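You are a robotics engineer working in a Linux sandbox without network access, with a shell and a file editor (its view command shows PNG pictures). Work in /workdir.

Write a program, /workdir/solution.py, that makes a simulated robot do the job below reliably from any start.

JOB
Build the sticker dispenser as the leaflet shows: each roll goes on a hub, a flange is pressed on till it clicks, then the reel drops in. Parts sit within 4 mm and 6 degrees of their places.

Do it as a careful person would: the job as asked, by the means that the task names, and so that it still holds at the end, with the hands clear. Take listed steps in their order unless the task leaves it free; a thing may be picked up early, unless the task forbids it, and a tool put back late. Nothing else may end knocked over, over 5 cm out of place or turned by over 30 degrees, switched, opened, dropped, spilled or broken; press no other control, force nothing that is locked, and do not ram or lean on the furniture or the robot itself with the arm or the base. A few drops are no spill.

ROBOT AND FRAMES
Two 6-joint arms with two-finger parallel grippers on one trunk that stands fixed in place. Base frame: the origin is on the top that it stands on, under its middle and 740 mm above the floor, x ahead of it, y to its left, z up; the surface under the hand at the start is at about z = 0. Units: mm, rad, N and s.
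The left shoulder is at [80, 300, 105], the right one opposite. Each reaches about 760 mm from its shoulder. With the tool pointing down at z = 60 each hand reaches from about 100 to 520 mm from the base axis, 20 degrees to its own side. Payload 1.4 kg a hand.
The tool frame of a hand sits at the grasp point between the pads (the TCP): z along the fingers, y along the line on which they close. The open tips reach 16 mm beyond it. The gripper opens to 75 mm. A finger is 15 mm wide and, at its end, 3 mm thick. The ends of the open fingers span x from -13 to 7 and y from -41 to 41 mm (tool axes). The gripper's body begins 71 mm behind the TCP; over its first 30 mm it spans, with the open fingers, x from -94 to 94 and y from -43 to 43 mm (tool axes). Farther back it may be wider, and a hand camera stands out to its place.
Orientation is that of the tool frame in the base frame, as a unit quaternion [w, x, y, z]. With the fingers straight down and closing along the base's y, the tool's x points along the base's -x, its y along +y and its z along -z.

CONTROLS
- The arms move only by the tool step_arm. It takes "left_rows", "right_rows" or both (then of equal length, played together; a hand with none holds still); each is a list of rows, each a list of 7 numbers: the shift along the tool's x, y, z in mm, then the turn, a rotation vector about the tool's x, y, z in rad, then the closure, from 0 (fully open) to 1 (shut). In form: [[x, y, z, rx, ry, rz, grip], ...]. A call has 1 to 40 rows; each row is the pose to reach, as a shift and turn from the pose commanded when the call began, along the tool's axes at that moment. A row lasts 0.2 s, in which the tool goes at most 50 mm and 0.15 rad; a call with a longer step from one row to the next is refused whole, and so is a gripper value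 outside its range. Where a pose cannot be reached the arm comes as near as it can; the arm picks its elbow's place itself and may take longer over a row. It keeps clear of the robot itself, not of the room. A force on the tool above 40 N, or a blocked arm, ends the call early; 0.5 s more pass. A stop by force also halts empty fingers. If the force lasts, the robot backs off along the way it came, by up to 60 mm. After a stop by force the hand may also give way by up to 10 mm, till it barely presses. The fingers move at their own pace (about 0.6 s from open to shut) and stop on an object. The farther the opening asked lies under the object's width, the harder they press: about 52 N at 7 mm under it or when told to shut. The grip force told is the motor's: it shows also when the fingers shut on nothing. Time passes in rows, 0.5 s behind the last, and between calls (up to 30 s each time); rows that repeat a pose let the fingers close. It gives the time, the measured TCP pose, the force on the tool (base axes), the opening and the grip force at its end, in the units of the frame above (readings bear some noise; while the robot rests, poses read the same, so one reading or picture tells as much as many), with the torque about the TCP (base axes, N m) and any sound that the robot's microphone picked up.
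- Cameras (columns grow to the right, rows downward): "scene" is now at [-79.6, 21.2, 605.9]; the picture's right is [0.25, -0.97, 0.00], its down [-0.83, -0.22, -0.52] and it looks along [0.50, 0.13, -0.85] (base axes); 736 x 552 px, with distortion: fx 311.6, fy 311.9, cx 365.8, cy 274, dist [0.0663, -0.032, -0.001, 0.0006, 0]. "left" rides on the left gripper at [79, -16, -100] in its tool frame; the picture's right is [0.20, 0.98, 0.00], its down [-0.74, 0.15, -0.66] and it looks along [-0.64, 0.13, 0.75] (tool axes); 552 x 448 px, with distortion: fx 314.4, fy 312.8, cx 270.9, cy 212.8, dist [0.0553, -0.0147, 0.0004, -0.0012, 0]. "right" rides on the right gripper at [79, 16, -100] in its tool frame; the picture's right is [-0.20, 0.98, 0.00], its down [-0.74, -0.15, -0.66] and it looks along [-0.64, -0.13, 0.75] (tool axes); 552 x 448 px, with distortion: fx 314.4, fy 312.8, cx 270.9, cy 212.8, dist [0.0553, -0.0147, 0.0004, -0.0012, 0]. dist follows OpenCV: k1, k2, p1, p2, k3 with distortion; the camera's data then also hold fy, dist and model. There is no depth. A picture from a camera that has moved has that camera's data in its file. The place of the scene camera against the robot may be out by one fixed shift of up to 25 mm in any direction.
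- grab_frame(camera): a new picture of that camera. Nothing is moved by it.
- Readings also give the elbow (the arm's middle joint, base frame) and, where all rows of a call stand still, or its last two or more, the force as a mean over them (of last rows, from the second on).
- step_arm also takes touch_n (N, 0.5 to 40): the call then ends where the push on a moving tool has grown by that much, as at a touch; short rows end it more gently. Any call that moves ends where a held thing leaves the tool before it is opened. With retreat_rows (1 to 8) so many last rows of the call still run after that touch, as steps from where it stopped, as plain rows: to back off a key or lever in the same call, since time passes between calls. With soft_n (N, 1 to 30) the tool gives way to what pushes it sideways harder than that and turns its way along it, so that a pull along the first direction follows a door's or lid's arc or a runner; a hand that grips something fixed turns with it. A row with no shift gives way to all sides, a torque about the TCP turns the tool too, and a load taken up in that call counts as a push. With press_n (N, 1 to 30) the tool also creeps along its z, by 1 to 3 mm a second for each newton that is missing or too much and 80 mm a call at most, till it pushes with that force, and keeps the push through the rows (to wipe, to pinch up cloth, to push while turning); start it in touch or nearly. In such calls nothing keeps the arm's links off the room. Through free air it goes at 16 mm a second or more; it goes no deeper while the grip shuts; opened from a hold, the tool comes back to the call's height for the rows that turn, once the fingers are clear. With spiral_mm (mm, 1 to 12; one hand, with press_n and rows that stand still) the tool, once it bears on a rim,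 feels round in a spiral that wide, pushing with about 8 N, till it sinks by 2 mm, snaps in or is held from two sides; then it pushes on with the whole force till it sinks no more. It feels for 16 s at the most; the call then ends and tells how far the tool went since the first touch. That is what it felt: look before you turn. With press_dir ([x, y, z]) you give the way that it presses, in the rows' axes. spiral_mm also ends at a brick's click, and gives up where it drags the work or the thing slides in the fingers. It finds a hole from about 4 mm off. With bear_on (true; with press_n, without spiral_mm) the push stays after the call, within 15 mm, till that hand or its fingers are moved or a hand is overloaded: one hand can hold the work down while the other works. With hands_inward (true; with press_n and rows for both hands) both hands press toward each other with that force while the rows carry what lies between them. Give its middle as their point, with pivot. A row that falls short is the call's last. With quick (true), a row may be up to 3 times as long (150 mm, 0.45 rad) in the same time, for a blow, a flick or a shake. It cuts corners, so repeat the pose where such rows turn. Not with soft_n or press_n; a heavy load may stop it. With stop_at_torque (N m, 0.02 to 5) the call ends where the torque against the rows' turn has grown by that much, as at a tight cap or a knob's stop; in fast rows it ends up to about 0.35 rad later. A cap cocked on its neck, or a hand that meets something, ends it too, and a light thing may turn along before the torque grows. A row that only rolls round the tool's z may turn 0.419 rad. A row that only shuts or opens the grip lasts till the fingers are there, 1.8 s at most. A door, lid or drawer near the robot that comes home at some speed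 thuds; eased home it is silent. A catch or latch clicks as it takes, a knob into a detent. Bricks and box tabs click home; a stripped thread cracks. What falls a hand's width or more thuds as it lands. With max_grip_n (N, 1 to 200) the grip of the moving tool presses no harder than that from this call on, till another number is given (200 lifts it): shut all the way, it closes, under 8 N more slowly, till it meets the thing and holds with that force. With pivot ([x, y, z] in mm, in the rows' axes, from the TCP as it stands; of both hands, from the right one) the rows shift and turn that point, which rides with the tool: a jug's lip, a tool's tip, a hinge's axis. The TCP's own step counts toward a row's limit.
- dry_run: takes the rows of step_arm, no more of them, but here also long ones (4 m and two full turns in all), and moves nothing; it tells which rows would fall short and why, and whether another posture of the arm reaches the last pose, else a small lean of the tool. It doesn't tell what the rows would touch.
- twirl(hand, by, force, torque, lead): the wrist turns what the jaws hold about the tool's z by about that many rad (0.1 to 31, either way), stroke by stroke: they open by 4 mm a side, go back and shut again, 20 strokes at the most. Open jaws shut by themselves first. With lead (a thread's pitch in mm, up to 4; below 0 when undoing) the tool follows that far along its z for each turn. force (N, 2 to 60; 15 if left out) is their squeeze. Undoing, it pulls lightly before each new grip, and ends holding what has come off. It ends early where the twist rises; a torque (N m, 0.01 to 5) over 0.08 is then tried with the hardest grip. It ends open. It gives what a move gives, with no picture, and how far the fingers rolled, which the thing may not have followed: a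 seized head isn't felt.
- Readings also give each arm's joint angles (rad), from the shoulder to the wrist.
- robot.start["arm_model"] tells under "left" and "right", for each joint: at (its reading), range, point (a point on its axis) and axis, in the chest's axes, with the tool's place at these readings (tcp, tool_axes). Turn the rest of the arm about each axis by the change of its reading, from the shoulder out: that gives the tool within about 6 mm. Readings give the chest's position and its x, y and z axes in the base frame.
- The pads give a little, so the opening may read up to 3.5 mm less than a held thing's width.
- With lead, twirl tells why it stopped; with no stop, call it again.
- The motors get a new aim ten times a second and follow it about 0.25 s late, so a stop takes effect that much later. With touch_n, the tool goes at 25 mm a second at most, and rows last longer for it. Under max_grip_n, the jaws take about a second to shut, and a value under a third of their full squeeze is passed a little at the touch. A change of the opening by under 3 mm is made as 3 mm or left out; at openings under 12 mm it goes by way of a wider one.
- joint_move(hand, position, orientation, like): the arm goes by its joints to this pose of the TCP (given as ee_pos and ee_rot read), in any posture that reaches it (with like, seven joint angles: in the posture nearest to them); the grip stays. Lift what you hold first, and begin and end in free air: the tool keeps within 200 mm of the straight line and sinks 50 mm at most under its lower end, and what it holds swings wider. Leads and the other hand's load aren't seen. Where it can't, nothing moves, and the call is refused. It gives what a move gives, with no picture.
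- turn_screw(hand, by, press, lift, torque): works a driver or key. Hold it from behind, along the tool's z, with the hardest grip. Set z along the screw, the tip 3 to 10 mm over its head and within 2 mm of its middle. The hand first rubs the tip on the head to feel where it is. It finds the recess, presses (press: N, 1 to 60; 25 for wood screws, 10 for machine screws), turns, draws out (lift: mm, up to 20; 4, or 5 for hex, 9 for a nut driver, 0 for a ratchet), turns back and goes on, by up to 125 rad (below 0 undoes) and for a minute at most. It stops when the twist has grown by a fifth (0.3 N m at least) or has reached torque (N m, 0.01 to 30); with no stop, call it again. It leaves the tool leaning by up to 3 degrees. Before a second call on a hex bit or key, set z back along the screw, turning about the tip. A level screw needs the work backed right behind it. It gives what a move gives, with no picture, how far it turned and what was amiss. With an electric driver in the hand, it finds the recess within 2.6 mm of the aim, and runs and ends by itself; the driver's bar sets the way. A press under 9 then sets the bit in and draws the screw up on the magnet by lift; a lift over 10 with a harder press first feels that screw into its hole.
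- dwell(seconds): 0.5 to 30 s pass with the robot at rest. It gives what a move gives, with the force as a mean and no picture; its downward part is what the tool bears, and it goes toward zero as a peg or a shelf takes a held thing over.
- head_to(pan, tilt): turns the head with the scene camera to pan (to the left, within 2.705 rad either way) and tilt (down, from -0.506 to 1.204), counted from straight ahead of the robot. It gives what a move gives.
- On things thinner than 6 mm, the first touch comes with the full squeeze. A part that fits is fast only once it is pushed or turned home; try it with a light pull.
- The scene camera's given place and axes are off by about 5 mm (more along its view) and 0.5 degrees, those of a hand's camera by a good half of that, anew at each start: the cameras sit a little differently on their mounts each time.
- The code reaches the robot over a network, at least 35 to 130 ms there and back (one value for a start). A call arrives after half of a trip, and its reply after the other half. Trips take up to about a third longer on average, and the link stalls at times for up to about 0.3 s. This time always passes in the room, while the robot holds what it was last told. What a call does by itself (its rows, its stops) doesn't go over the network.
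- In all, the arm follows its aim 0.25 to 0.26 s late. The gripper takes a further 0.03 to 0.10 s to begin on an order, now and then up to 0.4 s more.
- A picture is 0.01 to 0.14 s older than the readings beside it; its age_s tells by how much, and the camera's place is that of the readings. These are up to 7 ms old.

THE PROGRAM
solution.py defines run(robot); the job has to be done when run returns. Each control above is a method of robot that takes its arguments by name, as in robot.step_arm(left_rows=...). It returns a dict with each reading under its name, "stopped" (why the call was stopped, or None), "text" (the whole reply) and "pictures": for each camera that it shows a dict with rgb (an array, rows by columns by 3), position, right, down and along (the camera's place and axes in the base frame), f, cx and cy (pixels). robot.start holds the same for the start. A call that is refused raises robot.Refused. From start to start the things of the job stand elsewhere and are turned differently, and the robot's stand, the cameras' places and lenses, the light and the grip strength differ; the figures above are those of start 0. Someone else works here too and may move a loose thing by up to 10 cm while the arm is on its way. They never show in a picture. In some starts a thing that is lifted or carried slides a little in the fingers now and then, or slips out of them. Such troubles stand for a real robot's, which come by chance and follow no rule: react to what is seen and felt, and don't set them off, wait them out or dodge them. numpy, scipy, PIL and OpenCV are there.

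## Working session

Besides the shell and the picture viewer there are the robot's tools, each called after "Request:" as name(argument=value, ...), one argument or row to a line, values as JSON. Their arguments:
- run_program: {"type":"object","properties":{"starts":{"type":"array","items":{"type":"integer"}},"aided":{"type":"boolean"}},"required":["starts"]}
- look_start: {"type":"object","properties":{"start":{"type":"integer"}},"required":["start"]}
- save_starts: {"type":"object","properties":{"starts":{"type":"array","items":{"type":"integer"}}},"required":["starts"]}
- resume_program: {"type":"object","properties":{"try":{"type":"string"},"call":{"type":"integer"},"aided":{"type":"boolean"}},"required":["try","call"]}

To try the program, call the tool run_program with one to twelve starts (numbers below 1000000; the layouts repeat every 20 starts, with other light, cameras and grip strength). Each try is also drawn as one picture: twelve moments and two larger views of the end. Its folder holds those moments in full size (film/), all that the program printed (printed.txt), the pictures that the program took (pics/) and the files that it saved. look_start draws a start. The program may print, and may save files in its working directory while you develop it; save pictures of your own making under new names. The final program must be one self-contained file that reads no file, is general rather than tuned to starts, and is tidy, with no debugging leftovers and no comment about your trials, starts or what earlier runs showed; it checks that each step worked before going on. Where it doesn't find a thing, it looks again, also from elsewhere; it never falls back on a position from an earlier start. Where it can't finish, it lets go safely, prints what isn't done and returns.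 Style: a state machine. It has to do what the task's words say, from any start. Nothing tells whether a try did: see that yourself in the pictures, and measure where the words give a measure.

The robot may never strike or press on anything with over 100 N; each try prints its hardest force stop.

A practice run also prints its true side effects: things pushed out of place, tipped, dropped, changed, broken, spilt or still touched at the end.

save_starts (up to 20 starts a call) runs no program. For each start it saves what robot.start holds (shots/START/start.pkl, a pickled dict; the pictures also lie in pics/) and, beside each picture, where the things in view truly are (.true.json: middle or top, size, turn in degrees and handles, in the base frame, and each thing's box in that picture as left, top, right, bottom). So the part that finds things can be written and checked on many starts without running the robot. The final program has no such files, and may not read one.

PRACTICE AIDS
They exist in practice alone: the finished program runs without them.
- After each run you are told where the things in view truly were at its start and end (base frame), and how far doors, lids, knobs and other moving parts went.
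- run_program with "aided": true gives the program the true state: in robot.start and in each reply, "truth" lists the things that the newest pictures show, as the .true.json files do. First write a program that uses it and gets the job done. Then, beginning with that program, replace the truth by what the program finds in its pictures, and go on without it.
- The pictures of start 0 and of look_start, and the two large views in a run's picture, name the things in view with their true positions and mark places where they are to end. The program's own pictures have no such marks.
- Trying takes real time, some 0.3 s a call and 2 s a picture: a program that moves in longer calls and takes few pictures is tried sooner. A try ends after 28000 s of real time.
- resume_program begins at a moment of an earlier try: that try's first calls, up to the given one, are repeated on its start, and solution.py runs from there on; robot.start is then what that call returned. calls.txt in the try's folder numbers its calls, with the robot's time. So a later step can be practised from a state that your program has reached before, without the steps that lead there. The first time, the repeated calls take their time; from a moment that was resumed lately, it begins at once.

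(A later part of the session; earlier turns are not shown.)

Request:
run_program(
  starts=[31402,52763,77005,90418,123452,246813,355559,480001,571128,666610,802346,917734],
)

```text
start 31402: the program ran to its end; ended at 642 s after 385 calls; force stops 0; side effects: none; picture: runs/047_start31402/film.png
truly, at the start (base frame, mm): dispenser base middle [325.0, -220.0, 52.0], turned -90.0 degrees; side cheek middle [390.0, -20.0, 49.0], turned -180.0 degrees; reel hub middle [334.0, -16.0, 53.0], turned -162.0 degrees; yellow sticker roll middle [360.0, -569.0, 28.0], turned -179.0 degrees; side cheek middle [390.0, -420.0, 49.0], turned -180.0 degrees; reel hub middle [299.0, -324.0, 42.0], turned 1.0 degrees; red sticker roll middle [200.0, -65.0, 30.0], turned -117.0 degrees; peel bar middle [204.0, -220.0, 23.0], turned -90.0 degrees; reel flange middle [244.0, 190.0, 6.0], turned -90.0 degrees; reel flange middle [203.0, -590.0, 6.0], turned -65.0 degrees; green work board middle [305.0, -220.0, 12.0], turned -90.0 degrees; sticker dispenser leaflet middle [558.0, -195.0, 133.0], turned -90.0 degrees; duster middle [232.0, 345.0, 20.0], its own corners [[291.0, 368.0, 1.0], [351.0, 313.0, 24.0], [156.0, 298.0, 1.0], [232.0, 445.0, 1.0]], 23% lying open
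truly, at the end (base frame, mm): dispenser base middle [325.0, -220.0, 52.0], turned -90.0 degrees; side cheek middle [325.0, -307.0, 55.0], turned -90.0 degrees; reel hub middle [344.0, -174.0, 74.0], turned 0.0 degrees; yellow sticker roll middle [344.0, -174.0, 73.0], turned -180.0 degrees; side cheek middle [325.0, -133.0, 55.0], turned -90.0 degrees; reel hub middle [343.0, -267.0, 74.0], turned 180.0 degrees; red sticker roll middle [343.0, -267.0, 73.0], turned 0.0 degrees; peel bar middle [296.0, -221.0, 49.0], turned -90.0 degrees; reel flange middle [343.0, -295.0, 74.0], turned 0.0 degrees; reel flange middle [344.0, -146.0, 74.0], turned 180.0 degrees; duster middle [232.0, 345.0, 20.0], its own corners [[291.0, 368.0, 1.0], [351.0, 313.0, 24.0], [156.0, 298.0, 1.0], [232.0, 445.0, 1.0]], 23% lying open; yellow t-shirt middle [279.0, -778.0, 32.0], its own corners (two of the hem, then the upper outer ends) [[275.0, -699.0, 1.0], [283.0, -771.0, 1.0], [181.0, -827.0, 1.0], [356.0, -723.0, 1.0]], the middle of its top edge [257.0, -862.0, 5.0], 20% lying open
The dispenser is built.

start 52763: the program ran to its end; ended at 483 s after 284 calls; force stops 0; side effects: none; picture: runs/047_start52763/film.png
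truly, at the start (base frame, mm): dispenser base middle [390.0, 221.0, 52.0], turned -70.0 degrees; side cheek middle [440.0, 430.0, 49.0], turned 180.0 degrees; reel hub middle [335.0, 415.0, 55.0], turned 90.0 degrees; yellow sticker roll middle [396.0, -105.0, 30.0], turned 165.0 degrees; side cheek middle [440.0, 30.0, 49.0], turned 180.0 degrees; reel hub middle [335.0, 45.0, 55.0], turned 90.0 degrees; red sticker roll middle [453.0, 557.0, 30.0], turned -63.0 degrees; peel bar middle [254.0, 230.0, 23.0], turned -90.0 degrees; reel flange middle [57.0, 481.0, 6.0], turned -171.0 degrees; reel flange middle [133.0, 16.0, 6.0], turned -41.0 degrees; yellow t-shirt middle [329.0, -328.0, 32.0], its own corners (two of the hem, then the upper outer ends) [[325.0, -249.0, 1.0], [333.0, -321.0, 1.0], [231.0, -377.0, 1.0], [406.0, -273.0, 1.0]], the middle of its top edge [307.0, -412.0, 5.0], 20% lying open; duster middle [282.0, 795.0, 20.0], its own corners [[341.0, 818.0, 1.0], [401.0, 763.0, 24.0], [206.0, 748.0, 1.0], [282.0, 895.0, 1.0]], 23% lying open; green work board middle [355.0, 230.0, 12.0], turned -90.0 degrees
truly, at the end (base frame, mm): dispenser base middle [390.0, 221.0, 52.0], turned -70.0 degrees; side cheek middle [419.0, 139.0, 55.0], turned -70.0 degrees; reel hub middle [390.0, 272.0, 74.0], turned -160.0 degrees; yellow sticker roll middle [390.0, 272.0, 73.0], turned 20.0 degrees; side cheek middle [361.0, 303.0, 55.0], turned -70.0 degrees; reel hub middle [423.0, 184.0, 74.0], turned -160.0 degrees; red sticker roll middle [422.0, 184.0, 73.0], turned 20.0 degrees; peel bar middle [361.0, 211.0, 49.0], turned -70.0 degrees; reel flange middle [381.0, 298.0, 74.0], turned -160.0 degrees; reel flange middle [432.0, 157.0, 74.0], turned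 -160.0 degrees; duster middle [282.0, 795.0, 20.0], its own corners [[341.0, 818.0, 1.0], [401.0, 763.0, 24.0], [206.0, 748.0, 1.0], [282.0, 895.0, 1.0]], 23% lying open; yellow t-shirt middle [329.0, -328.0, 32.0], its own corners (two of the hem, then the upper outer ends) [[325.0, -249.0, 1.0], [333.0, -321.0, 1.0], [231.0, -377.0, 1.0], [406.0, -273.0, 1.0]], the middle of its top edge [307.0, -412.0, 5.0], 20% lying open
The dispenser is built.

start 77005: the program ran to its end; ended at 548 s after 338 calls; force stops 0; side effects: none; picture: runs/047_start77005/film.png
truly, at the start (base frame, mm): dispenser base middle [375.0, 30.0, 52.0], turned -90.0 degrees; side cheek middle [440.0, 230.0, 49.0], turned 180.0 degrees; reel hub middle [335.0, 215.0, 55.0], turned 90.0 degrees; yellow sticker roll middle [507.0, -239.0, 27.0], turned 153.0 degrees; side cheek middle [440.0, -170.0, 49.0], turned 180.0 degrees; reel hub middle [412.0, -141.0, 44.0], turned -82.0 degrees; red sticker roll middle [261.0, 186.0, 30.0], turned -98.0 degrees; peel bar middle [254.0, 30.0, 23.0], turned -90.0 degrees; reel flange middle [263.0, 367.0, 15.0], turned -34.0 degrees; reel flange middle [246.0, -201.0, 15.0], turned -119.0 degrees; yellow t-shirt middle [329.0, -528.0, 32.0], its own corners (two of the hem, then the upper outer ends) [[325.0, -449.0, 1.0], [333.0, -521.0, 1.0], [231.0, -577.0, 1.0], [406.0, -473.0, 1.0]], the middle of its top edge [307.0, -612.0, 5.0], 20% lying open; green work board middle [355.0, 30.0, 12.0], turned -90.0 degrees; sticker dispenser leaflet middle [618.0, 45.0, 133.0], turned -92.0 degrees; duster middle [282.0, 595.0, 20.0], its own corners [[341.0, 618.0, 1.0], [401.0, 563.0, 24.0], [206.0, 548.0, 1.0], [282.0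, 695.0, 1.0]], 23% lying open
truly, at the end (base frame, mm): dispenser base middle [375.0, 30.0, 52.0], turned -90.0 degrees; side cheek middle [375.0, 117.0, 55.0], turned -90.0 degrees; reel hub middle [393.0, 78.0, 74.0], turned 0.0 degrees; yellow sticker roll middle [393.0, 77.0, 73.0], turned 0.0 degrees; side cheek middle [375.0, -57.0, 55.0], turned -90.0 degrees; reel hub middle [393.0, -16.0, 74.0], turned 180.0 degrees; red sticker roll middle [393.0, -16.0, 73.0], turned 0.0 degrees; peel bar middle [345.0, 29.0, 49.0], turned -90.0 degrees; reel flange middle [392.0, 106.0, 74.0], turned -180.0 degrees; reel flange middle [393.0, -44.0, 74.0], turned 0.0 degrees; duster middle [282.0, 595.0, 20.0], its own corners [[341.0, 618.0, 1.0], [401.0, 563.0, 24.0], [206.0, 548.0, 1.0], [282.0, 695.0, 1.0]], 23% lying open; yellow t-shirt middle [329.0, -528.0, 32.0], its own corners (two of the hem, then the upper outer ends) [[325.0, -449.0, 1.0], [333.0, -521.0, 1.0], [231.0, -577.0, 1.0], [406.0, -473.0, 1.0]], the middle of its top edge [307.0, -612.0, 5.0], 20% lying open
The dispenser is built.

start 90418: the program ran to its end; ended at 822 s after 356 calls; force stops 0; side effects: none; picture: runs/047_start90418/film.png
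truly, at the start (base frame, mm): dispenser base middle [398.0, 5.0, 52.0], turned -87.0 degrees; side cheek middle [440.0, 230.0, 49.0], turned 180.0 degrees; reel hub middle [385.0, 233.0, 53.0], turned -177.0 degrees; yellow sticker roll middle [468.0, -267.0, 30.0], turned -17.0 degrees; side cheek middle [440.0, -170.0, 49.0], turned 180.0 degrees; reel hub middle [376.0, -184.0, 53.0], turned 53.0 degrees; red sticker roll middle [462.0, 417.0, 21.0], turned 94.0 degrees; peel bar middle [254.0, 30.0, 23.0], turned -90.0 degrees; reel flange middle [234.0, 252.0, 15.0], turned 14.0 degrees; reel flange middle [194.0, -225.0, 11.0], turned 47.0 degrees; yellow t-shirt middle [329.0, -528.0, 32.0], its own corners (two of the hem, then the upper outer ends) [[325.0, -449.0, 1.0], [333.0, -521.0, 1.0], [231.0, -577.0, 1.0], [406.0, -473.0, 1.0]], the middle of its top edge [307.0, -612.0, 5.0], 20% lying open; green work board middle [355.0, 30.0, 12.0], turned -90.0 degrees; duster middle [282.0, 595.0, 20.0], its own corners [[341.0, 618.0, 1.0], [401.0, 563.0, 24.0], [206.0, 548.0, 1.0], [282.0, 695.0, 1.0]], 23% lying open; sticker dispenser leaflet middle [628.0, 19.0, 133.0], turned -89.0 degrees
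truly, at the end (base frame, mm): dispenser base middle [398.0, 5.0, 52.0], turned -87.0 degrees; side cheek middle [393.0, 92.0, 55.0], turned -87.0 degrees; reel hub middle [335.0, -154.0, 55.0], turned 150.0 degrees; yellow sticker roll middle [413.0, 53.0, 73.0], turned -177.0 degrees; side cheek middle [402.0, -82.0, 55.0], turned -87.0 degrees; reel hub middle [413.0, 53.0, 74.0], turned -177.0 degrees; red sticker roll middle [335.0, -153.0, 54.0], turned 16.0 degrees; peel bar middle [254.0, 30.0, 23.0], turned -90.0 degrees; reel flange middle [234.0, 252.0, 15.0], turned 14.0 degrees; reel flange middle [412.0, 81.0, 74.0], turned 3.0 degrees; duster middle [282.0, 595.0, 20.0], its own corners [[341.0, 618.0, 1.0], [401.0, 563.0, 24.0], [206.0, 548.0, 1.0], [282.0, 695.0, 1.0]], 23% lying open; yellow t-shirt middle [329.0, -528.0, 32.0], its own corners (two of the hem, then the upper outer ends) [[325.0, -449.0, 1.0], [333.0, -521.0, 1.0], [231.0, -577.0, 1.0], [406.0, -473.0, 1.0]], the middle of its top edge [307.0, -612.0, 5.0], 20% lying open
Not done: the flange on the red roll and the steps after it.

start 123452: the program ran to its end; ended at 623 s after 363 calls; force stops 0; side effects: none; picture: runs/047_start123452/film.png
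truly, at the start (base frame, mm): dispenser base middle [311.0, 101.0, 52.0], turned 87.0 degrees; side cheek middle [390.0, 280.0, 49.0], turned 180.0 degrees; reel hub middle [326.0, 290.0, 53.0], turned -80.0 degrees; yellow sticker roll middle [301.0, -217.0, 30.0], turned 54.0 degrees; side cheek middle [390.0, -120.0, 49.0], turned 180.0 degrees; reel hub middle [188.0, -109.0, 27.0], turned -21.0 degrees; red sticker roll middle [296.0, 430.0, 28.0], turned 67.0 degrees; peel bar middle [204.0, 80.0, 23.0], turned -90.0 degrees; reel flange middle [195.0, 363.0, 15.0], turned 173.0 degrees; reel flange middle [166.0, -241.0, 15.0], turned 74.0 degrees; yellow t-shirt middle [279.0, -478.0, 32.0], its own corners (two of the hem, then the upper outer ends) [[275.0, -399.0, 1.0], [283.0, -471.0, 1.0], [181.0, -527.0, 1.0], [356.0, -423.0, 1.0]], the middle of its top edge [257.0, -562.0, 5.0], 20% lying open; green work board middle [305.0, 80.0, 12.0], turned -90.0 degrees; sticker dispenser leaflet middle [566.0, 83.0, 133.0], turned -88.0 degrees; duster middle [232.0, 645.0, 20.0], its own corners [[291.0, 668.0, 1.0], [351.0, 613.0, 24.0], [156.0, 598.0, 1.0], [232.0, 745.0, 1.0]], 23% lying open
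truly, at the end (base frame, mm): dispenser base middle [311.0, 101.0, 52.0], turned 87.0 degrees; side cheek middle [315.0, 188.0, 55.0], turned 87.0 degrees; reel hub middle [295.0, 149.0, 74.0], turned -2.0 degrees; yellow sticker roll middle [290.0, 54.0, 73.0], turned 177.0 degrees; side cheek middle [307.0, 14.0, 55.0], turned 87.0 degrees; reel hub middle [290.0, 55.0, 74.0], turned 177.0 degrees; red sticker roll middle [295.0, 149.0, 73.0], turned 178.0 degrees; peel bar middle [342.0, 101.0, 49.0], turned -93.0 degrees; reel flange middle [296.0, 177.0, 74.0], turned -2.0 degrees; reel flange middle [289.0, 27.0, 74.0], turned 177.0 degrees; yellow t-shirt middle [279.0, -478.0, 32.0], its own corners (two of the hem, then the upper outer ends) [[275.0, -399.0, 1.0], [283.0, -471.0, 1.0], [181.0, -527.0, 1.0], [356.0, -423.0, 1.0]], the middle of its top edge [257.0, -562.0, 5.0], 20% lying open
The dispenser is built.

start 246813: the program ran to its end; ended at 739 s after 467 calls; force stops 0; side effects: none; picture: runs/047_start246813/film.png
truly, at the start (base frame, mm): dispenser base middle [375.0, -270.0, 52.0], turned -90.0 degrees; side cheek middle [440.0, -70.0, 49.0], turned 180.0 degrees; reel hub middle [380.0, -58.0, 53.0], turned -98.0 degrees; yellow sticker roll middle [427.0, -625.0, 27.0], turned -156.0 degrees; side cheek middle [440.0, -470.0, 49.0], turned 180.0 degrees; reel hub middle [380.0, -434.0, 53.0], turned -38.0 degrees; red sticker roll middle [438.0, 121.0, 21.0], turned 7.0 degrees; peel bar middle [254.0, -270.0, 23.0], turned -90.0 degrees; reel flange middle [277.0, 60.0, 15.0], turned 84.0 degrees; reel flange middle [255.0, -454.0, 15.0], turned -73.0 degrees; duster middle [282.0, 295.0, 20.0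], its own corners [[341.0, 318.0, 1.0], [401.0, 263.0, 24.0], [206.0, 248.0, 1.0], [282.0, 395.0, 1.0]], 23% lying open; yellow t-shirt middle [329.0, -828.0, 32.0], its own corners (two of the hem, then the upper outer ends) [[325.0, -749.0, 1.0], [333.0, -821.0, 1.0], [231.0, -877.0, 1.0], [406.0, -773.0, 1.0]], the middle of its top edge [307.0, -912.0, 5.0], 20% lying open; green work board middle [355.0, -270.0, 12.0], turned -90.0 degrees
truly, at the end (base frame, mm): dispenser base middle [375.0, -270.0, 52.0], turned -90.0 degrees; side cheek middle [375.0, -357.0, 55.0], turned -90.0 degrees; reel hub middle [393.0, -224.0, 74.0], turned -179.0 degrees; yellow sticker roll middle [393.0, -224.0, 73.0], turned -179.0 degrees; side cheek middle [375.0, -183.0, 55.0], turned -90.0 degrees; reel hub middle [393.0, -316.0, 74.0], turned 0.0 degrees; red sticker roll middle [394.0, -316.0, 73.0], turned -180.0 degrees; peel bar middle [345.0, -270.0, 49.0], turned -90.0 degrees; reel flange middle [392.0, -196.0, 74.0], turned 1.0 degrees; reel flange middle [393.0, -344.0, 74.0], turned -180.0 degrees; duster middle [282.0, 295.0, 20.0], its own corners [[341.0, 318.0, 1.0], [401.0, 263.0, 24.0], [206.0, 248.0, 1.0], [282.0, 395.0, 1.0]], 23% lying open; yellow t-shirt middle [329.0, -828.0, 32.0], its own corners (two of the hem, then the upper outer ends) [[325.0, -749.0, 1.0], [333.0, -821.0, 1.0], [231.0, -877.0, 1.0], [406.0, -773.0, 1.0]], the middle of its top edge [307.0, -912.0, 5.0], 20% lying open
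Trouble with the red reel: the hub has slipped in the fingers.
Trouble with the bar: the bar has slipped in the fingers.
Trouble with the bar: the bar has slipped in the fingers.
The dispenser is built.

start 355559: the program ran to its end; ended at 561 s after 338 calls; force stops 0; side effects: none; picture: runs/047_start355559/film.png
truly, at the start (base frame, mm): dispenser base middle [389.0, 127.0, 52.0], turned -63.0 degrees; side cheek middle [440.0, 330.0, 49.0], turned 180.0 degrees; reel hub middle [335.0, 315.0, 55.0], turned 90.0 degrees; yellow sticker roll middle [441.0, -280.0, 21.0], turned 169.0 degrees; side cheek middle [440.0, -70.0, 49.0], turned 180.0 degrees; reel hub middle [335.0, -55.0, 55.0], turned 90.0 degrees; red sticker roll middle [443.0, 512.0, 21.0], turned 89.0 degrees; peel bar middle [254.0, 130.0, 23.0], turned -90.0 degrees; reel flange middle [224.0, 392.0, 15.0], turned -52.0 degrees; reel flange middle [124.0, -145.0, 6.0], turned 119.0 degrees; yellow t-shirt middle [329.0, -428.0, 32.0], its own corners (two of the hem, then the upper outer ends) [[325.0, -349.0, 1.0], [333.0, -421.0, 1.0], [231.0, -477.0, 1.0], [406.0, -373.0, 1.0]], the middle of its top edge [307.0, -512.0, 5.0], 20% lying open; green work board middle [355.0, 130.0, 12.0], turned -90.0 degrees; sticker dispenser leaflet middle [628.0, 89.0, 133.0], turned -92.0 degrees; duster middle [282.0, 695.0, 20.0], its own corners [[341.0, 718.0, 1.0], [401.0, 663.0, 24.0], [206.0, 648.0, 1.0], [282.0, 795.0, 1.0]], 23% lying open
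truly, at the end (base frame, mm): dispenser base middle [389.0, 127.0, 52.0], turned -63.0 degrees; side cheek middle [349.0, 204.0, 55.0], turned -63.0 degrees; reel hub middle [426.0, 93.0, 74.0], turned -153.0 degrees; yellow sticker roll middle [384.0, 176.0, 73.0], turned 27.0 degrees; side cheek middle [428.0, 49.0, 55.0], turned -63.0 degrees; reel hub middle [384.0, 177.0, 74.0], turned -153.0 degrees; red sticker roll middle [426.0, 93.0, 73.0], turned -153.0 degrees; peel bar middle [362.0, 113.0, 49.0], turned -63.0 degrees; reel flange middle [439.0, 68.0, 74.0], turned 27.0 degrees; reel flange middle [371.0, 202.0, 74.0], turned -153.0 degrees; duster middle [282.0, 695.0, 20.0], its own corners [[341.0, 718.0, 1.0], [401.0, 663.0, 24.0], [206.0, 648.0, 1.0], [282.0, 795.0, 1.0]], 23% lying open; yellow t-shirt middle [329.0, -428.0, 32.0], its own corners (two of the hem, then the upper outer ends) [[325.0, -349.0, 1.0], [333.0, -421.0, 1.0], [231.0, -477.0, 1.0], [406.0, -373.0, 1.0]], the middle of its top edge [307.0, -512.0, 5.0], 20% lying open
The dispenser is built.

start 480001: the program ran to its end; ended at 616 s after 375 calls; force stops 0; side effects: none; picture: runs/047_start480001/film.png
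truly, at the start (base frame, mm): dispenser base middle [374.0, 102.0, 52.0], turned 91.0 degrees; side cheek middle [440.0, 330.0, 49.0], turned -180.0 degrees; reel hub middle [389.0, 289.0, 46.0], turned 174.0 degrees; yellow sticker roll middle [406.0, -226.0, 27.0], turned 24.0 degrees; side cheek middle [440.0, -70.0, 49.0], turned 180.0 degrees; reel hub middle [377.0, -88.0, 53.0], turned -8.0 degrees; red sticker roll middle [414.0, 424.0, 30.0], turned -99.0 degrees; peel bar middle [254.0, 130.0, 23.0], turned -90.0 degrees; reel flange middle [269.0, 525.0, 6.0], turned 16.0 degrees; reel flange middle [88.0, -125.0, 6.0], turned 152.0 degrees; yellow t-shirt middle [329.0, -428.0, 32.0], its own corners (two of the hem, then the upper outer ends) [[325.0, -349.0, 1.0], [333.0, -421.0, 1.0], [231.0, -477.0, 1.0], [406.0, -373.0, 1.0]], the middle of its top edge [307.0, -512.0, 5.0], 20% lying open; green work board middle [355.0, 130.0, 12.0], turned -90.0 degrees; sticker dispenser leaflet middle [613.0, 163.0, 133.0], turned -89.0 degrees; duster middle [282.0, 695.0, 20.0], its own corners [[341.0, 718.0, 1.0], [401.0, 663.0, 24.0], [206.0, 648.0, 1.0], [282.0, 795.0, 1.0]], 23% lying open
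truly, at the end (base frame, mm): dispenser base middle [374.0, 102.0, 52.0], turned 91.0 degrees; side cheek middle [373.0, 189.0, 55.0], turned 91.0 degrees; reel hub middle [355.0, 149.0, 74.0], turned 1.0 degrees; yellow sticker roll middle [356.0, 56.0, 73.0], turned 0.0 degrees; side cheek middle [375.0, 15.0, 55.0], turned 91.0 degrees; reel hub middle [356.0, 56.0, 74.0], turned -180.0 degrees; red sticker roll middle [355.0, 149.0, 73.0], turned -13.0 degrees; peel bar middle [404.0, 102.0, 49.0], turned -89.0 degrees; reel flange middle [354.0, 177.0, 74.0], turned -179.0 degrees; reel flange middle [356.0, 28.0, 74.0], turned 0.0 degrees; duster middle [282.0, 695.0, 20.0], its own corners [[341.0, 718.0, 1.0], [401.0, 663.0, 24.0], [206.0, 648.0, 1.0], [282.0, 795.0, 1.0]], 23% lying open; yellow t-shirt middle [329.0, -428.0, 32.0], its own corners (two of the hem, then the upper outer ends) [[325.0, -349.0, 1.0], [333.0, -421.0, 1.0], [231.0, -477.0, 1.0], [406.0, -373.0, 1.0]], the middle of its top edge [307.0, -512.0, 5.0], 20% lying open
Trouble with the red roll: the red has slipped in the fingers.
Trouble with the red roll: the red has slipped in the fingers.
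The dispenser is built.

start 571128: the program ran to its end; ended at 645 s after 382 calls; force stops 0; side effects: none; picture: runs/047_start571128/film.png
truly, at the start (base frame, mm): dispenser base middle [375.0, 30.0, 52.0], turned -90.0 degrees; side cheek middle [440.0, 230.0, 49.0], turned 180.0 degrees; reel hub middle [428.0, 171.0, 28.0], turned -175.0 degrees; yellow sticker roll middle [362.0, -292.0, 30.0], turned -112.0 degrees; side cheek middle [440.0, -170.0, 49.0], turned 180.0 degrees; reel hub middle [411.0, -144.0, 44.0], turned 93.0 degrees; red sticker roll middle [402.0, 346.0, 30.0], turned -128.0 degrees; peel bar middle [254.0, 30.0, 23.0], turned -90.0 degrees; reel flange middle [196.0, 260.0, 11.0], turned 98.0 degrees; reel flange middle [213.0, -189.0, 15.0], turned 63.0 degrees; yellow t-shirt middle [329.0, -528.0, 32.0], its own corners (two of the hem, then the upper outer ends) [[325.0, -449.0, 1.0], [333.0, -521.0, 1.0], [231.0, -577.0, 1.0], [406.0, -473.0, 1.0]], the middle of its top edge [307.0, -612.0, 5.0], 20% lying open; green work board middle [355.0, 30.0, 12.0], turned -90.0 degrees; sticker dispenser leaflet middle [631.0, 86.0, 133.0], turned -90.0 degrees; duster middle [282.0, 595.0, 20.0], its own corners [[341.0, 618.0, 1.0], [401.0, 563.0, 24.0], [206.0, 548.0, 1.0], [282.0, 695.0, 1.0]], 23% lying open
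truly, at the end (base frame, mm): dispenser base middle [375.0, 30.0, 52.0], turned -90.0 degrees; side cheek middle [375.0, 117.0, 55.0], turned -90.0 degrees; reel hub middle [393.0, -18.0, 74.0], turned -179.0 degrees; yellow sticker roll middle [392.0, 78.0, 73.0], turned 0.0 degrees; side cheek middle [376.0, -57.0, 55.0], turned -90.0 degrees; reel hub middle [393.0, 78.0, 74.0], turned -180.0 degrees; red sticker roll middle [393.0, -17.0, 73.0], turned 1.0 degrees; peel bar middle [345.0, 30.0, 49.0], turned -90.0 degrees; reel flange middle [394.0, -46.0, 74.0], turned 1.0 degrees; reel flange middle [393.0, 106.0, 74.0], turned 0.0 degrees; duster middle [282.0, 595.0, 20.0], its own corners [[341.0, 618.0, 1.0], [401.0, 563.0, 24.0], [206.0, 548.0, 1.0], [282.0, 695.0, 1.0]], 23% lying open; yellow t-shirt middle [329.0, -528.0, 32.0], its own corners (two of the hem, then the upper outer ends) [[325.0, -449.0, 1.0], [333.0, -521.0, 1.0], [231.0, -577.0, 1.0], [406.0, -473.0, 1.0]], the middle of its top edge [307.0, -612.0, 5.0], 20% lying open
The dispenser is built.

start 666610: the program ran to its end; ended at 530 s after 322 calls; force stops 0; side effects: none; picture: runs/047_start666610/film.png
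truly, at the start (base frame, mm): dispenser base middle [346.0, 24.0, 52.0], turned -173.0 degrees; side cheek middle [390.0, 280.0, 49.0], turned 180.0 degrees; reel hub middle [323.0, 253.0, 53.0], turned -2.0 degrees; yellow sticker roll middle [335.0, -232.0, 30.0], turned 155.0 degrees; side cheek middle [390.0, -120.0, 49.0], turned 180.0 degrees; reel hub middle [285.0, -105.0, 55.0], turned 90.0 degrees; red sticker roll middle [390.0, 412.0, 30.0], turned 76.0 degrees; peel bar middle [204.0, 80.0, 23.0], turned -90.0 degrees; reel flange middle [209.0, 306.0, 15.0], turned -88.0 degrees; reel flange middle [117.0, -133.0, 6.0], turned 87.0 degrees; yellow t-shirt middle [279.0, -478.0, 32.0], its own corners (two of the hem, then the upper outer ends) [[275.0, -399.0, 1.0], [283.0, -471.0, 1.0], [181.0, -527.0, 1.0], [356.0, -423.0, 1.0]], the middle of its top edge [257.0, -562.0, 5.0], 20% lying open; green work board middle [305.0, 80.0, 12.0], turned -90.0 degrees; sticker dispenser leaflet middle [576.0, 92.0, 133.0], turned -90.0 degrees; duster middle [232.0, 645.0, 20.0], its own corners [[291.0, 668.0, 1.0], [351.0, 613.0, 24.0], [156.0, 598.0, 1.0], [232.0, 745.0, 1.0]], 23% lying open
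truly, at the end (base frame, mm): dispenser base middle [346.0, 24.0, 52.0], turned -173.0 degrees; side cheek middle [432.0, 36.0, 55.0], turned -172.0 degrees; reel hub middle [302.0, 0.0, 74.0], turned -83.0 degrees; yellow sticker roll middle [395.0, 12.0, 73.0], turned 98.0 degrees; side cheek middle [260.0, 13.0, 55.0], turned -173.0 degrees; reel hub middle [395.0, 12.0, 74.0], turned -82.0 degrees; red sticker roll middle [303.0, 0.0, 73.0], turned -83.0 degrees; peel bar middle [342.0, 54.0, 49.0], turned 7.0 degrees; reel flange middle [274.0, -4.0, 74.0], turned 97.0 degrees; reel flange middle [423.0, 16.0, 74.0], turned -82.0 degrees; duster middle [232.0, 645.0, 20.0], its own corners [[291.0, 668.0, 1.0], [351.0, 613.0, 24.0], [156.0, 598.0, 1.0], [232.0, 745.0, 1.0]], 23% lying open; yellow t-shirt middle [279.0, -478.0, 32.0], its own corners (two of the hem, then the upper outer ends) [[275.0, -399.0, 1.0], [283.0, -471.0, 1.0], [181.0, -527.0, 1.0], [356.0, -423.0, 1.0]], the middle of its top edge [257.0, -562.0, 5.0], 20% lying open
The dispenser is built.

start 802346: the program ran to its end; ended at 616 s after 383 calls; force stops 0; side effects: none; picture: runs/047_start802346/film.png
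truly, at the start (base frame, mm): dispenser base middle [375.0, 30.0, 52.0], turned -90.0 degrees; side cheek middle [440.0, 230.0, 49.0], turned 180.0 degrees; reel hub middle [373.0, 206.0, 53.0], turned 65.0 degrees; yellow sticker roll middle [431.0, -304.0, 30.0], turned -105.0 degrees; side cheek middle [440.0, -170.0, 49.0], turned 180.0 degrees; reel hub middle [327.0, -187.0, 53.0], turned -160.0 degrees; red sticker roll middle [428.0, 346.0, 30.0], turned 87.0 degrees; peel bar middle [254.0, 30.0, 23.0], turned -90.0 degrees; reel flange middle [241.0, 251.0, 15.0], turned -85.0 degrees; reel flange middle [223.0, -195.0, 15.0], turned 73.0 degrees; yellow t-shirt middle [329.0, -528.0, 32.0], its own corners (two of the hem, then the upper outer ends) [[325.0, -449.0, 1.0], [333.0, -521.0, 1.0], [231.0, -577.0, 1.0], [406.0, -473.0, 1.0]], the middle of its top edge [307.0, -612.0, 5.0], 20% lying open; green work board middle [355.0, 30.0, 12.0], turned -90.0 degrees; duster middle [282.0, 595.0, 20.0], its own corners [[341.0, 618.0, 1.0], [401.0, 563.0, 24.0], [206.0, 548.0, 1.0], [282.0, 695.0, 1.0]], 23% lying open; sticker dispenser leaflet middle [625.0, 26.0, 133.0], turned -91.0 degrees
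truly, at the end (base frame, mm): dispenser base middle [375.0, 30.0, 52.0], turned -90.0 degrees; side cheek middle [375.0, 117.0, 55.0], turned -90.0 degrees; reel hub middle [392.0, 78.0, 74.0], turned -180.0 degrees; yellow sticker roll middle [392.0, 77.0, 73.0], turned -180.0 degrees; side cheek middle [375.0, -57.0, 55.0], turned -90.0 degrees; reel hub middle [393.0, -17.0, 74.0], turned 0.0 degrees; red sticker roll middle [393.0, -17.0, 73.0], turned -180.0 degrees; peel bar middle [344.0, 30.0, 49.0], turned -90.0 degrees; reel flange middle [392.0, 106.0, 74.0], turned -180.0 degrees; reel flange middle [393.0, -45.0, 74.0], turned 180.0 degrees; duster middle [282.0, 595.0, 20.0], its own corners [[341.0, 618.0, 1.0], [401.0, 563.0, 24.0], [206.0, 548.0, 1.0], [282.0, 695.0, 1.0]], 23% lying open; yellow t-shirt middle [329.0, -528.0, 32.0], its own corners (two of the hem, then the upper outer ends) [[325.0, -449.0, 1.0], [333.0, -521.0, 1.0], [231.0, -577.0, 1.0], [406.0, -473.0, 1.0]], the middle of its top edge [307.0, -612.0, 5.0], 20% lying open
The dispenser is built.

start 917734: the program ran to its end; ended at 742 s after 473 calls; force stops 0; side effects: none; picture: runs/047_start917734/film.png
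truly, at the start (base frame, mm): dispenser base middle [375.0, 130.0, 52.0], turned -90.0 degrees; side cheek middle [440.0, 330.0, 49.0], turned 180.0 degrees; reel hub middle [375.0, 322.0, 53.0], turned 162.0 degrees; yellow sticker roll middle [510.0, -142.0, 27.0], turned 24.0 degrees; side cheek middle [440.0, -70.0, 49.0], turned 180.0 degrees; reel hub middle [366.0, -57.0, 53.0], turned 37.0 degrees; red sticker roll middle [261.0, 302.0, 30.0], turned -123.0 degrees; peel bar middle [254.0, 130.0, 23.0], turned -90.0 degrees; reel flange middle [229.0, 528.0, 6.0], turned -29.0 degrees; reel flange middle [197.0, -219.0, 11.0], turned 61.0 degrees; yellow t-shirt middle [329.0, -428.0, 32.0], its own corners (two of the hem, then the upper outer ends) [[325.0, -349.0, 1.0], [333.0, -421.0, 1.0], [231.0, -477.0, 1.0], [406.0, -373.0, 1.0]], the middle of its top edge [307.0, -512.0, 5.0], 20% lying open; green work board middle [355.0, 130.0, 12.0], turned -90.0 degrees; sticker dispenser leaflet middle [631.0, 134.0, 133.0], turned -91.0 degrees; duster middle [282.0, 695.0, 20.0], its own corners [[341.0, 718.0, 1.0], [401.0, 663.0, 24.0], [206.0, 648.0, 1.0], [282.0, 795.0, 1.0]], 23% lying open
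truly, at the end (base frame, mm): dispenser base middle [375.0, 130.0, 52.0], turned -90.0 degrees; side cheek middle [375.0, 217.0, 55.0], turned -90.0 degrees; reel hub middle [393.0, 82.0, 74.0], turned 179.0 degrees; yellow sticker roll middle [392.0, 179.0, 73.0], turned 180.0 degrees; side cheek middle [375.0, 43.0, 55.0], turned -90.0 degrees; reel hub middle [392.0, 178.0, 74.0], turned 180.0 degrees; red sticker roll middle [393.0, 82.0, 73.0], turned -1.0 degrees; peel bar middle [305.0, 132.0, 17.0], turned -90.0 degrees; reel flange middle [393.0, 54.0, 74.0], turned -1.0 degrees; reel flange middle [392.0, 206.0, 74.0], turned 0.0 degrees; duster middle [282.0, 695.0, 20.0], its own corners [[341.0, 718.0, 1.0], [401.0, 663.0, 24.0], [206.0, 648.0, 1.0], [282.0, 795.0, 1.0]], 23% lying open; yellow t-shirt middle [329.0, -428.0, 32.0], its own corners (two of the hem, then the upper outer ends) [[325.0, -349.0, 1.0], [333.0, -421.0, 1.0], [231.0, -477.0, 1.0], [406.0, -373.0, 1.0]], the middle of its top edge [307.0, -512.0, 5.0], 20% lying open
Trouble with the bar: the bar has slipped in the fingers.
Not done: the bar and the steps after it.
```

View /workdir/runs/047_start90418/film.png

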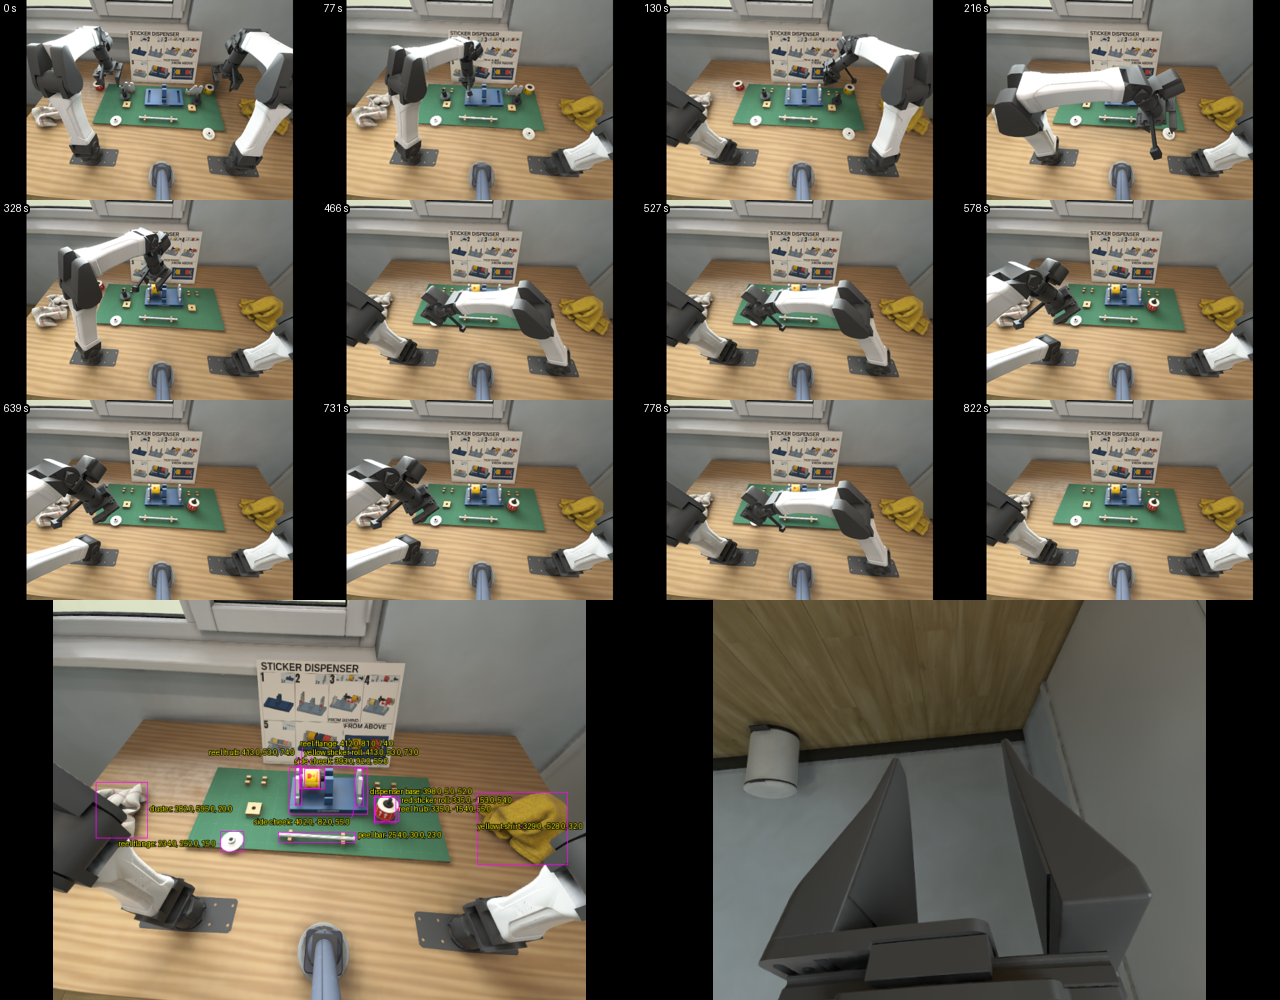

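View /workdir/runs/047_start917734/film.png

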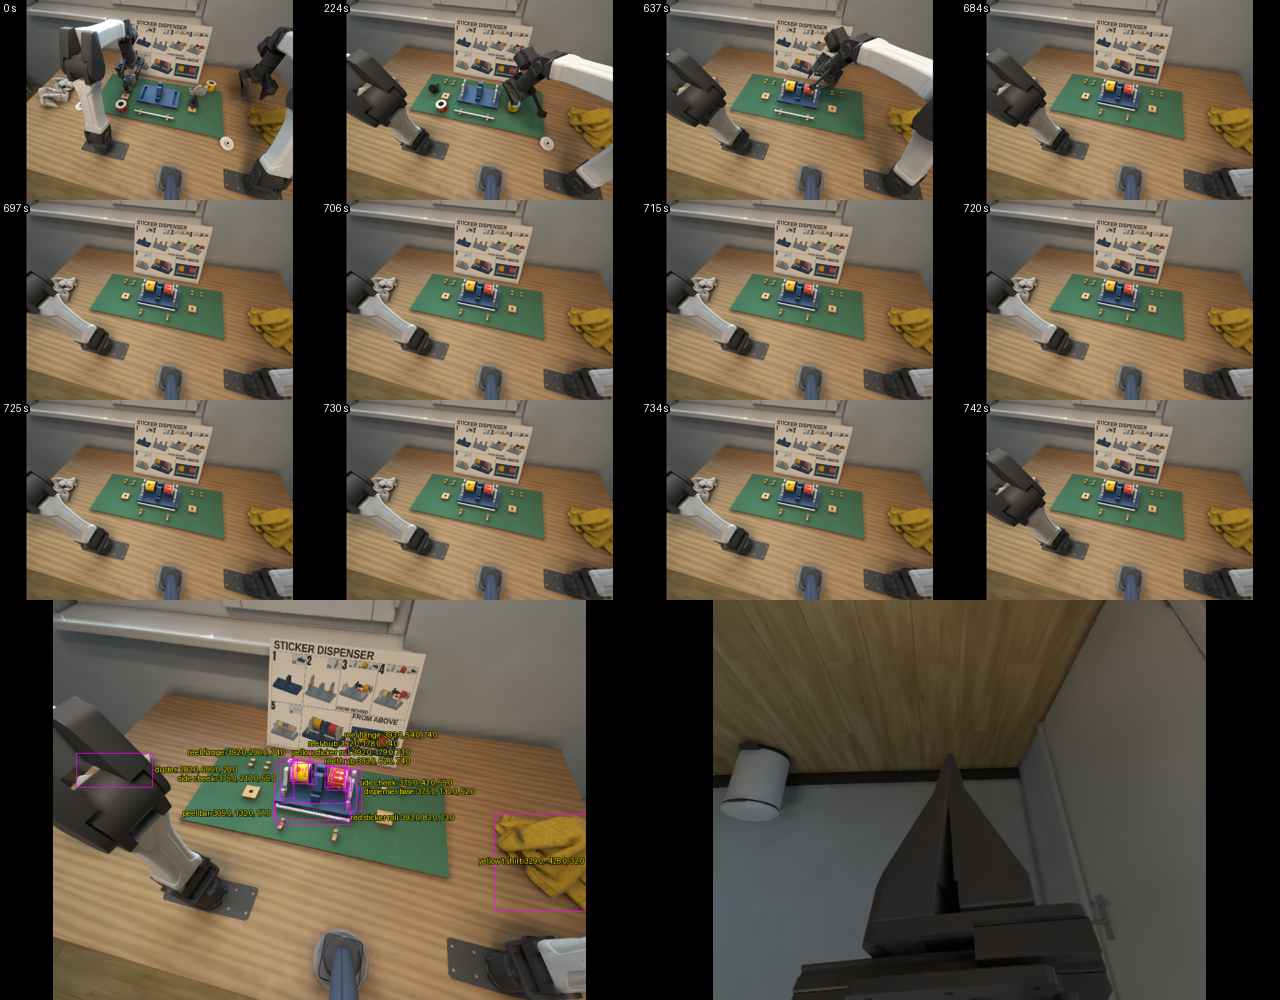

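```bash
cd /workdir && tail -75 runs/047_start90418/calls.txt | awk '{printf "%s:%s:%s ", $1,$2,substr($4,1,4)}'; echo; ls runs/047_start90418/pics | tail -60 | grep png | tr '\n' ' '; echo; tail -130 runs/047_start917734/calls.txt | awk '{printf "%s:%s:%s ", $1,$2,substr($4,1,4)}'; cat dev/v.py; sed -n 60,200p dev/debug.py
```

```text
282:547.7:grab 283:548.3:grab 284:553.6:step 285:562.5:step 286:562.6:grab 287:563.1:grab 288:573.3:step 289:577.7:step 290:577.8:grab 291:578.4:grab 292:583.8:step 293:592.7:step 294:592.8:grab 295:593.4:grab 296:603.5:step 297:607.9:step 298:608.0:grab 299:608.7:grab 300:614.4:step 301:623.2:step 302:623.3:grab 303:623.8:grab 304:634.0:step 305:638.2:step 306:638.3:grab 307:638.9:grab 308:644.3:step 309:653.0:step 310:653.1:grab 311:653.7:grab 312:664.0:step 313:668.2:step 314:668.2:grab 315:668.8:grab 316:674.7:step 317:683.6:step 318:684.4:step 319:684.5:grab 320:685.1:grab 321:695.5:step 322:699.9:step 323:700.0:grab 324:700.6:grab 325:706.0:step 326:714.9:step 327:715.0:grab 328:715.7:grab 329:726.1:step 330:730.3:step 331:730.4:grab 332:731.1:grab 333:736.6:step 334:745.6:step 335:745.6:grab 336:746.3:grab 337:756.8:step 338:761.2:step 339:761.3:grab 340:762.0:grab 341:767.8:step 342:776.7:step 343:777.5:step 344:777.5:grab 345:778.2:grab 346:788.7:step 347:793.2:step 348:793.2:grab 349:793.8:grab 350:799.2:step 351:808.2:step 352:808.2:grab 353:809.1:grab 354:811.5:step 355:813.3:step 356:821.5:step 
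326_right.png 327_scene.png 330_left.png 331_scene.png 334_right.png 335_scene.png 338_left.png 339_scene.png 342_right.png 343_scene.png 346_left.png 347_scene.png 351_right.png 352_scene.png 355_left.png 356_scene.png 359_right.png 360_scene.png 363_left.png 364_scene.png 367_right.png 368_scene.png 371_left.png 372_scene.png 376_right.png 377_scene.png 380_left.png 381_scene.png 384_right.png 385_scene.png 
344:545.1:grab 345:552.2:step 346:552.2:grab 347:554.7:step 348:554.8:grab 349:555.8:step 350:556.5:step 351:557.3:step 352:557.4:grab 353:559.9:step 354:559.9:grab 355:561.9:step 356:564.3:step 357:566.3:step 358:569.1:step 359:570.2:step 360:572.4:step 361:572.5:grab 362:572.9:grab 363:579.6:step 364:584.1:step 365:584.2:grab 366:585.9:step 367:586.0:grab 368:587.6:step 369:588.8:step 370:589.5:step 371:591.7:step 372:593.5:step 373:593.7:grab 374:604.1:step 375:605.7:step 376:605.7:grab 377:608.6:step 378:608.6:grab 379:610.7:step 380:611.5:step 381:612.2:step 382:612.3:grab 383:613.9:step 384:614.7:step 385:615.4:step 386:615.5:grab 387:616.7:step 388:617.5:step 389:618.3:step 390:618.4:grab 391:621.7:step 392:621.7:grab 393:624.0:step 394:626.6:step 395:628.8:step 396:630.0:step 397:631.9:step 398:632.0:grab 399:637.1:step 400:637.2:grab 401:638.3:grab 402:645.9:step 403:646.0:grab 404:648.3:step 405:649.5:step 406:650.7:step 407:652.9:step 408:652.9:grab 409:655.5:step 410:659.0:dwel 411:665.8:step 412:666.6:join 413:666.6:grab 414:668.2:grab 415:669.1:grab 416:670.2:grab 417:671.2:grab 418:672.1:grab 419:674.1:grab 420:675.2:grab 421:676.2:grab 422:677.0:grab 423:678.7:grab 424:679.6:grab 425:680.4:grab 426:681.4:grab 427:683.6:grab 428:684.7:grab 429:685.7:grab 430:686.8:grab 431:691.6:step 432:691.7:grab 433:692.6:grab 434:694.3:grab 435:695.2:grab 436:695.9:grab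 437:697.4:grab 438:698.2:grab 439:699.1:grab 440:700.0:grab 441:701.8:grab 442:702.6:grab 443:703.6:grab 444:704.5:grab 445:706.3:grab 446:707.3:grab 447:708.1:grab 448:709.1:grab 449:710.7:grab 450:711.6:grab 451:712.6:grab 452:713.5:grab 453:715.4:grab 454:716.4:grab 455:717.3:grab 456:718.3:grab 457:720.2:grab 458:721.2:grab 459:722.2:grab 460:723.0:grab 461:724.9:grab 462:725.9:grab 463:726.9:grab 464:727.8:grab 465:729.8:grab 466:730.7:grab 467:731.5:grab 468:732.4:grab 469:734.1:grab 470:734.9:grab 471:735.8:grab 472:737.0:grab 473:741.7:step """v.py RUN [-s scale] [-c x0,y0,x1,y1] CALL...: replays looks, draws pics/a.png"""
exec(open('/workdir/dev/rp.py').read())
a=sys.argv[2:]; s=1.4; crop=None; cols=2
while a[0][0]=='-':
    if a[0]=='-s': s=float(a[1])
    if a[0]=='-c': crop=list(map(float,a[1].split(',')))
    if a[0]=='-n': cols=int(a[1])
    a=a[2:]
ims=[]
for c in map(int,a):
    t=time.time(); eyes,arm,v,seen=relook(sys.argv[1],c); t=time.time()-t
    out=[]
    for b in eyes.room.placed+v.load[1:]:
        m=Match(v,b,[x for x in eyes.room.bodies+v.load if x is not b])
        if m.seen>0.1: out.append('%s%s(%.2f %.2f %.2f)'%(b.kind,'+' if seen and b in seen else '',m.seen,m.edges,m.colour))
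    print(c,'%.1fs'%t,*out)
    ims.append(show(eyes,v,s,str(c),crop))
grid(ims,min(cols,len(ims)),'/workdir/pics/a.png')
class Loader(pickle.Unpickler):
    def persistent_load(self, p):
        return DBG['robot'] if p[0] == 'robot' else globals()[p[1]] if p[0] == 'class' else SHAPES[p[1]]


NAMES = {'cheek': 'side cheek', 'hub': 'reel hub', 'yellow': 'yellow sticker roll', 'red': 'red sticker roll', 'flange': 'reel flange', 'bar': 'peel bar'}


def truth(room, part):
    """The part's true centre less the model's, both against the base, in the base's axes."""
    try:
        base = room.parts('base')[0]
        tb = next(t for t in DBG['truth'] if t['name'] == 'dispenser base')
        mine = carry(inverse(base.T), part.centre) - base.shape.middle
        R = turn(EZ * tb['yaw'] * DEG)
        all_ = [(np.array(t['centre']) - tb['centre']) @ R for t in DBG['truth'] if t['name'] == NAMES[part.kind]]
        best = min(all_, key=lambda p: np.linalg.norm(p - mine))
        return 'true %s err %s' % (best + base.shape.middle, best - mine)
    except Exception:
        return ''


def checkpoint(job):
    note('==', job.state, *[b.kind + '?' for b in job.room.missing], '(%.0f/%.0f)' % (DBG['real'], time.time() - DBG['t0']))
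    os.makedirs('state', exist_ok=True)
    Saver(open('state/job_%s%04d.pkl' % (job.state, DBG['calls']), 'wb')).dump(job)


def _wrap():
    look, overview = Eyes.look, Eyes.overview

    def logged_look(self, arm):
        os.makedirs('state', exist_ok=True)
        Saver(open('state/look%04d.pkl' % (DBG['calls'] + 1), 'wb')).dump((self, arm, DBG['pics'] + 1))
        before, was = arm.T, {b: (b.T, b.inspected) for b in self.room.placed + [arm.load] * bool(arm.load)}
        seen = look(self, arm)
        d = twist_to(before, arm.T, before[:3, 3])
        moved = ['%s%s%s' % (b.kind, '' if was[b][1] else '*', twist_to(was[b][0], b.T, b.centre)[:3].round(1)) for b in seen
                 if b in was and np.linalg.norm(twist_to(was[b][0], b.T, b.centre)[:3]) > 0.7]
        note('  look', DBG['pics'], arm.name[0], d[:3], d[3:] / DEG, ''.join(b.kind[0] if b.kind != 'bar' else 'B' for b in seen), *moved,
             *['NEW ' + b.kind for b in self.room.placed if b not in was], *['LOST ' + b.kind for b in was if b in self.room.missing])
        return seen

    def logged_overview(self, picture=None):
        os.makedirs('state', exist_ok=True)
        Saver(open('state/over%04d.pkl' % (DBG['calls'] + 1), 'wb')).dump((self, None, DBG['pics'] + 1))
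        was = {b: b.T for b in self.room.placed}
        view = overview(self, picture)
        note('  overview', DBG['pics'], *['NEW %s%s' % (b.kind, b.centre.round()) for b in self.room.placed if b not in was],
             *['MOVED %s%s' % (b.kind, b.centre.round()) for b in self.room.placed if b in was and b.T is not was[b]],
             *['LOST ' + b.kind for b in was if b in self.room.missing])
        return view
    Eyes.look, Eyes.overview = logged_look, logged_overview


def run(robot):
    _wrap()
    DBG['robot'] = Spy(robot)
    try:
        if RESUME:
            job = Loader(open(RESUME, 'rb')).load()
            DBG['calls'] = DBG['c0'] = int(RESUME[-8:-4])
            for arm in job.arms:
                for k, v in DEFAULTS.items():
                    arm.__dict__.setdefault(k, copy(v))
        else:
            job = Job(DBG['robot'])
        exec(HOOK, {**globals(), 'job': job})
        job.run()
    except Exception:
        note(traceback.format_exc())
        print(traceback.format_exc()[-900:])
    note('END real %.0f/%.0f' % (DBG['real'], time.time() - DBG['t0']))
    print('calls', DBG['calls'], 't', DBG['t'], 'real %.0f/%.0f' % (DBG['real'], time.time() - DBG['t0']))


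Seat.catch = False
Body.score = 0.0
Planner.dead_ends = defaultdict(set)
```

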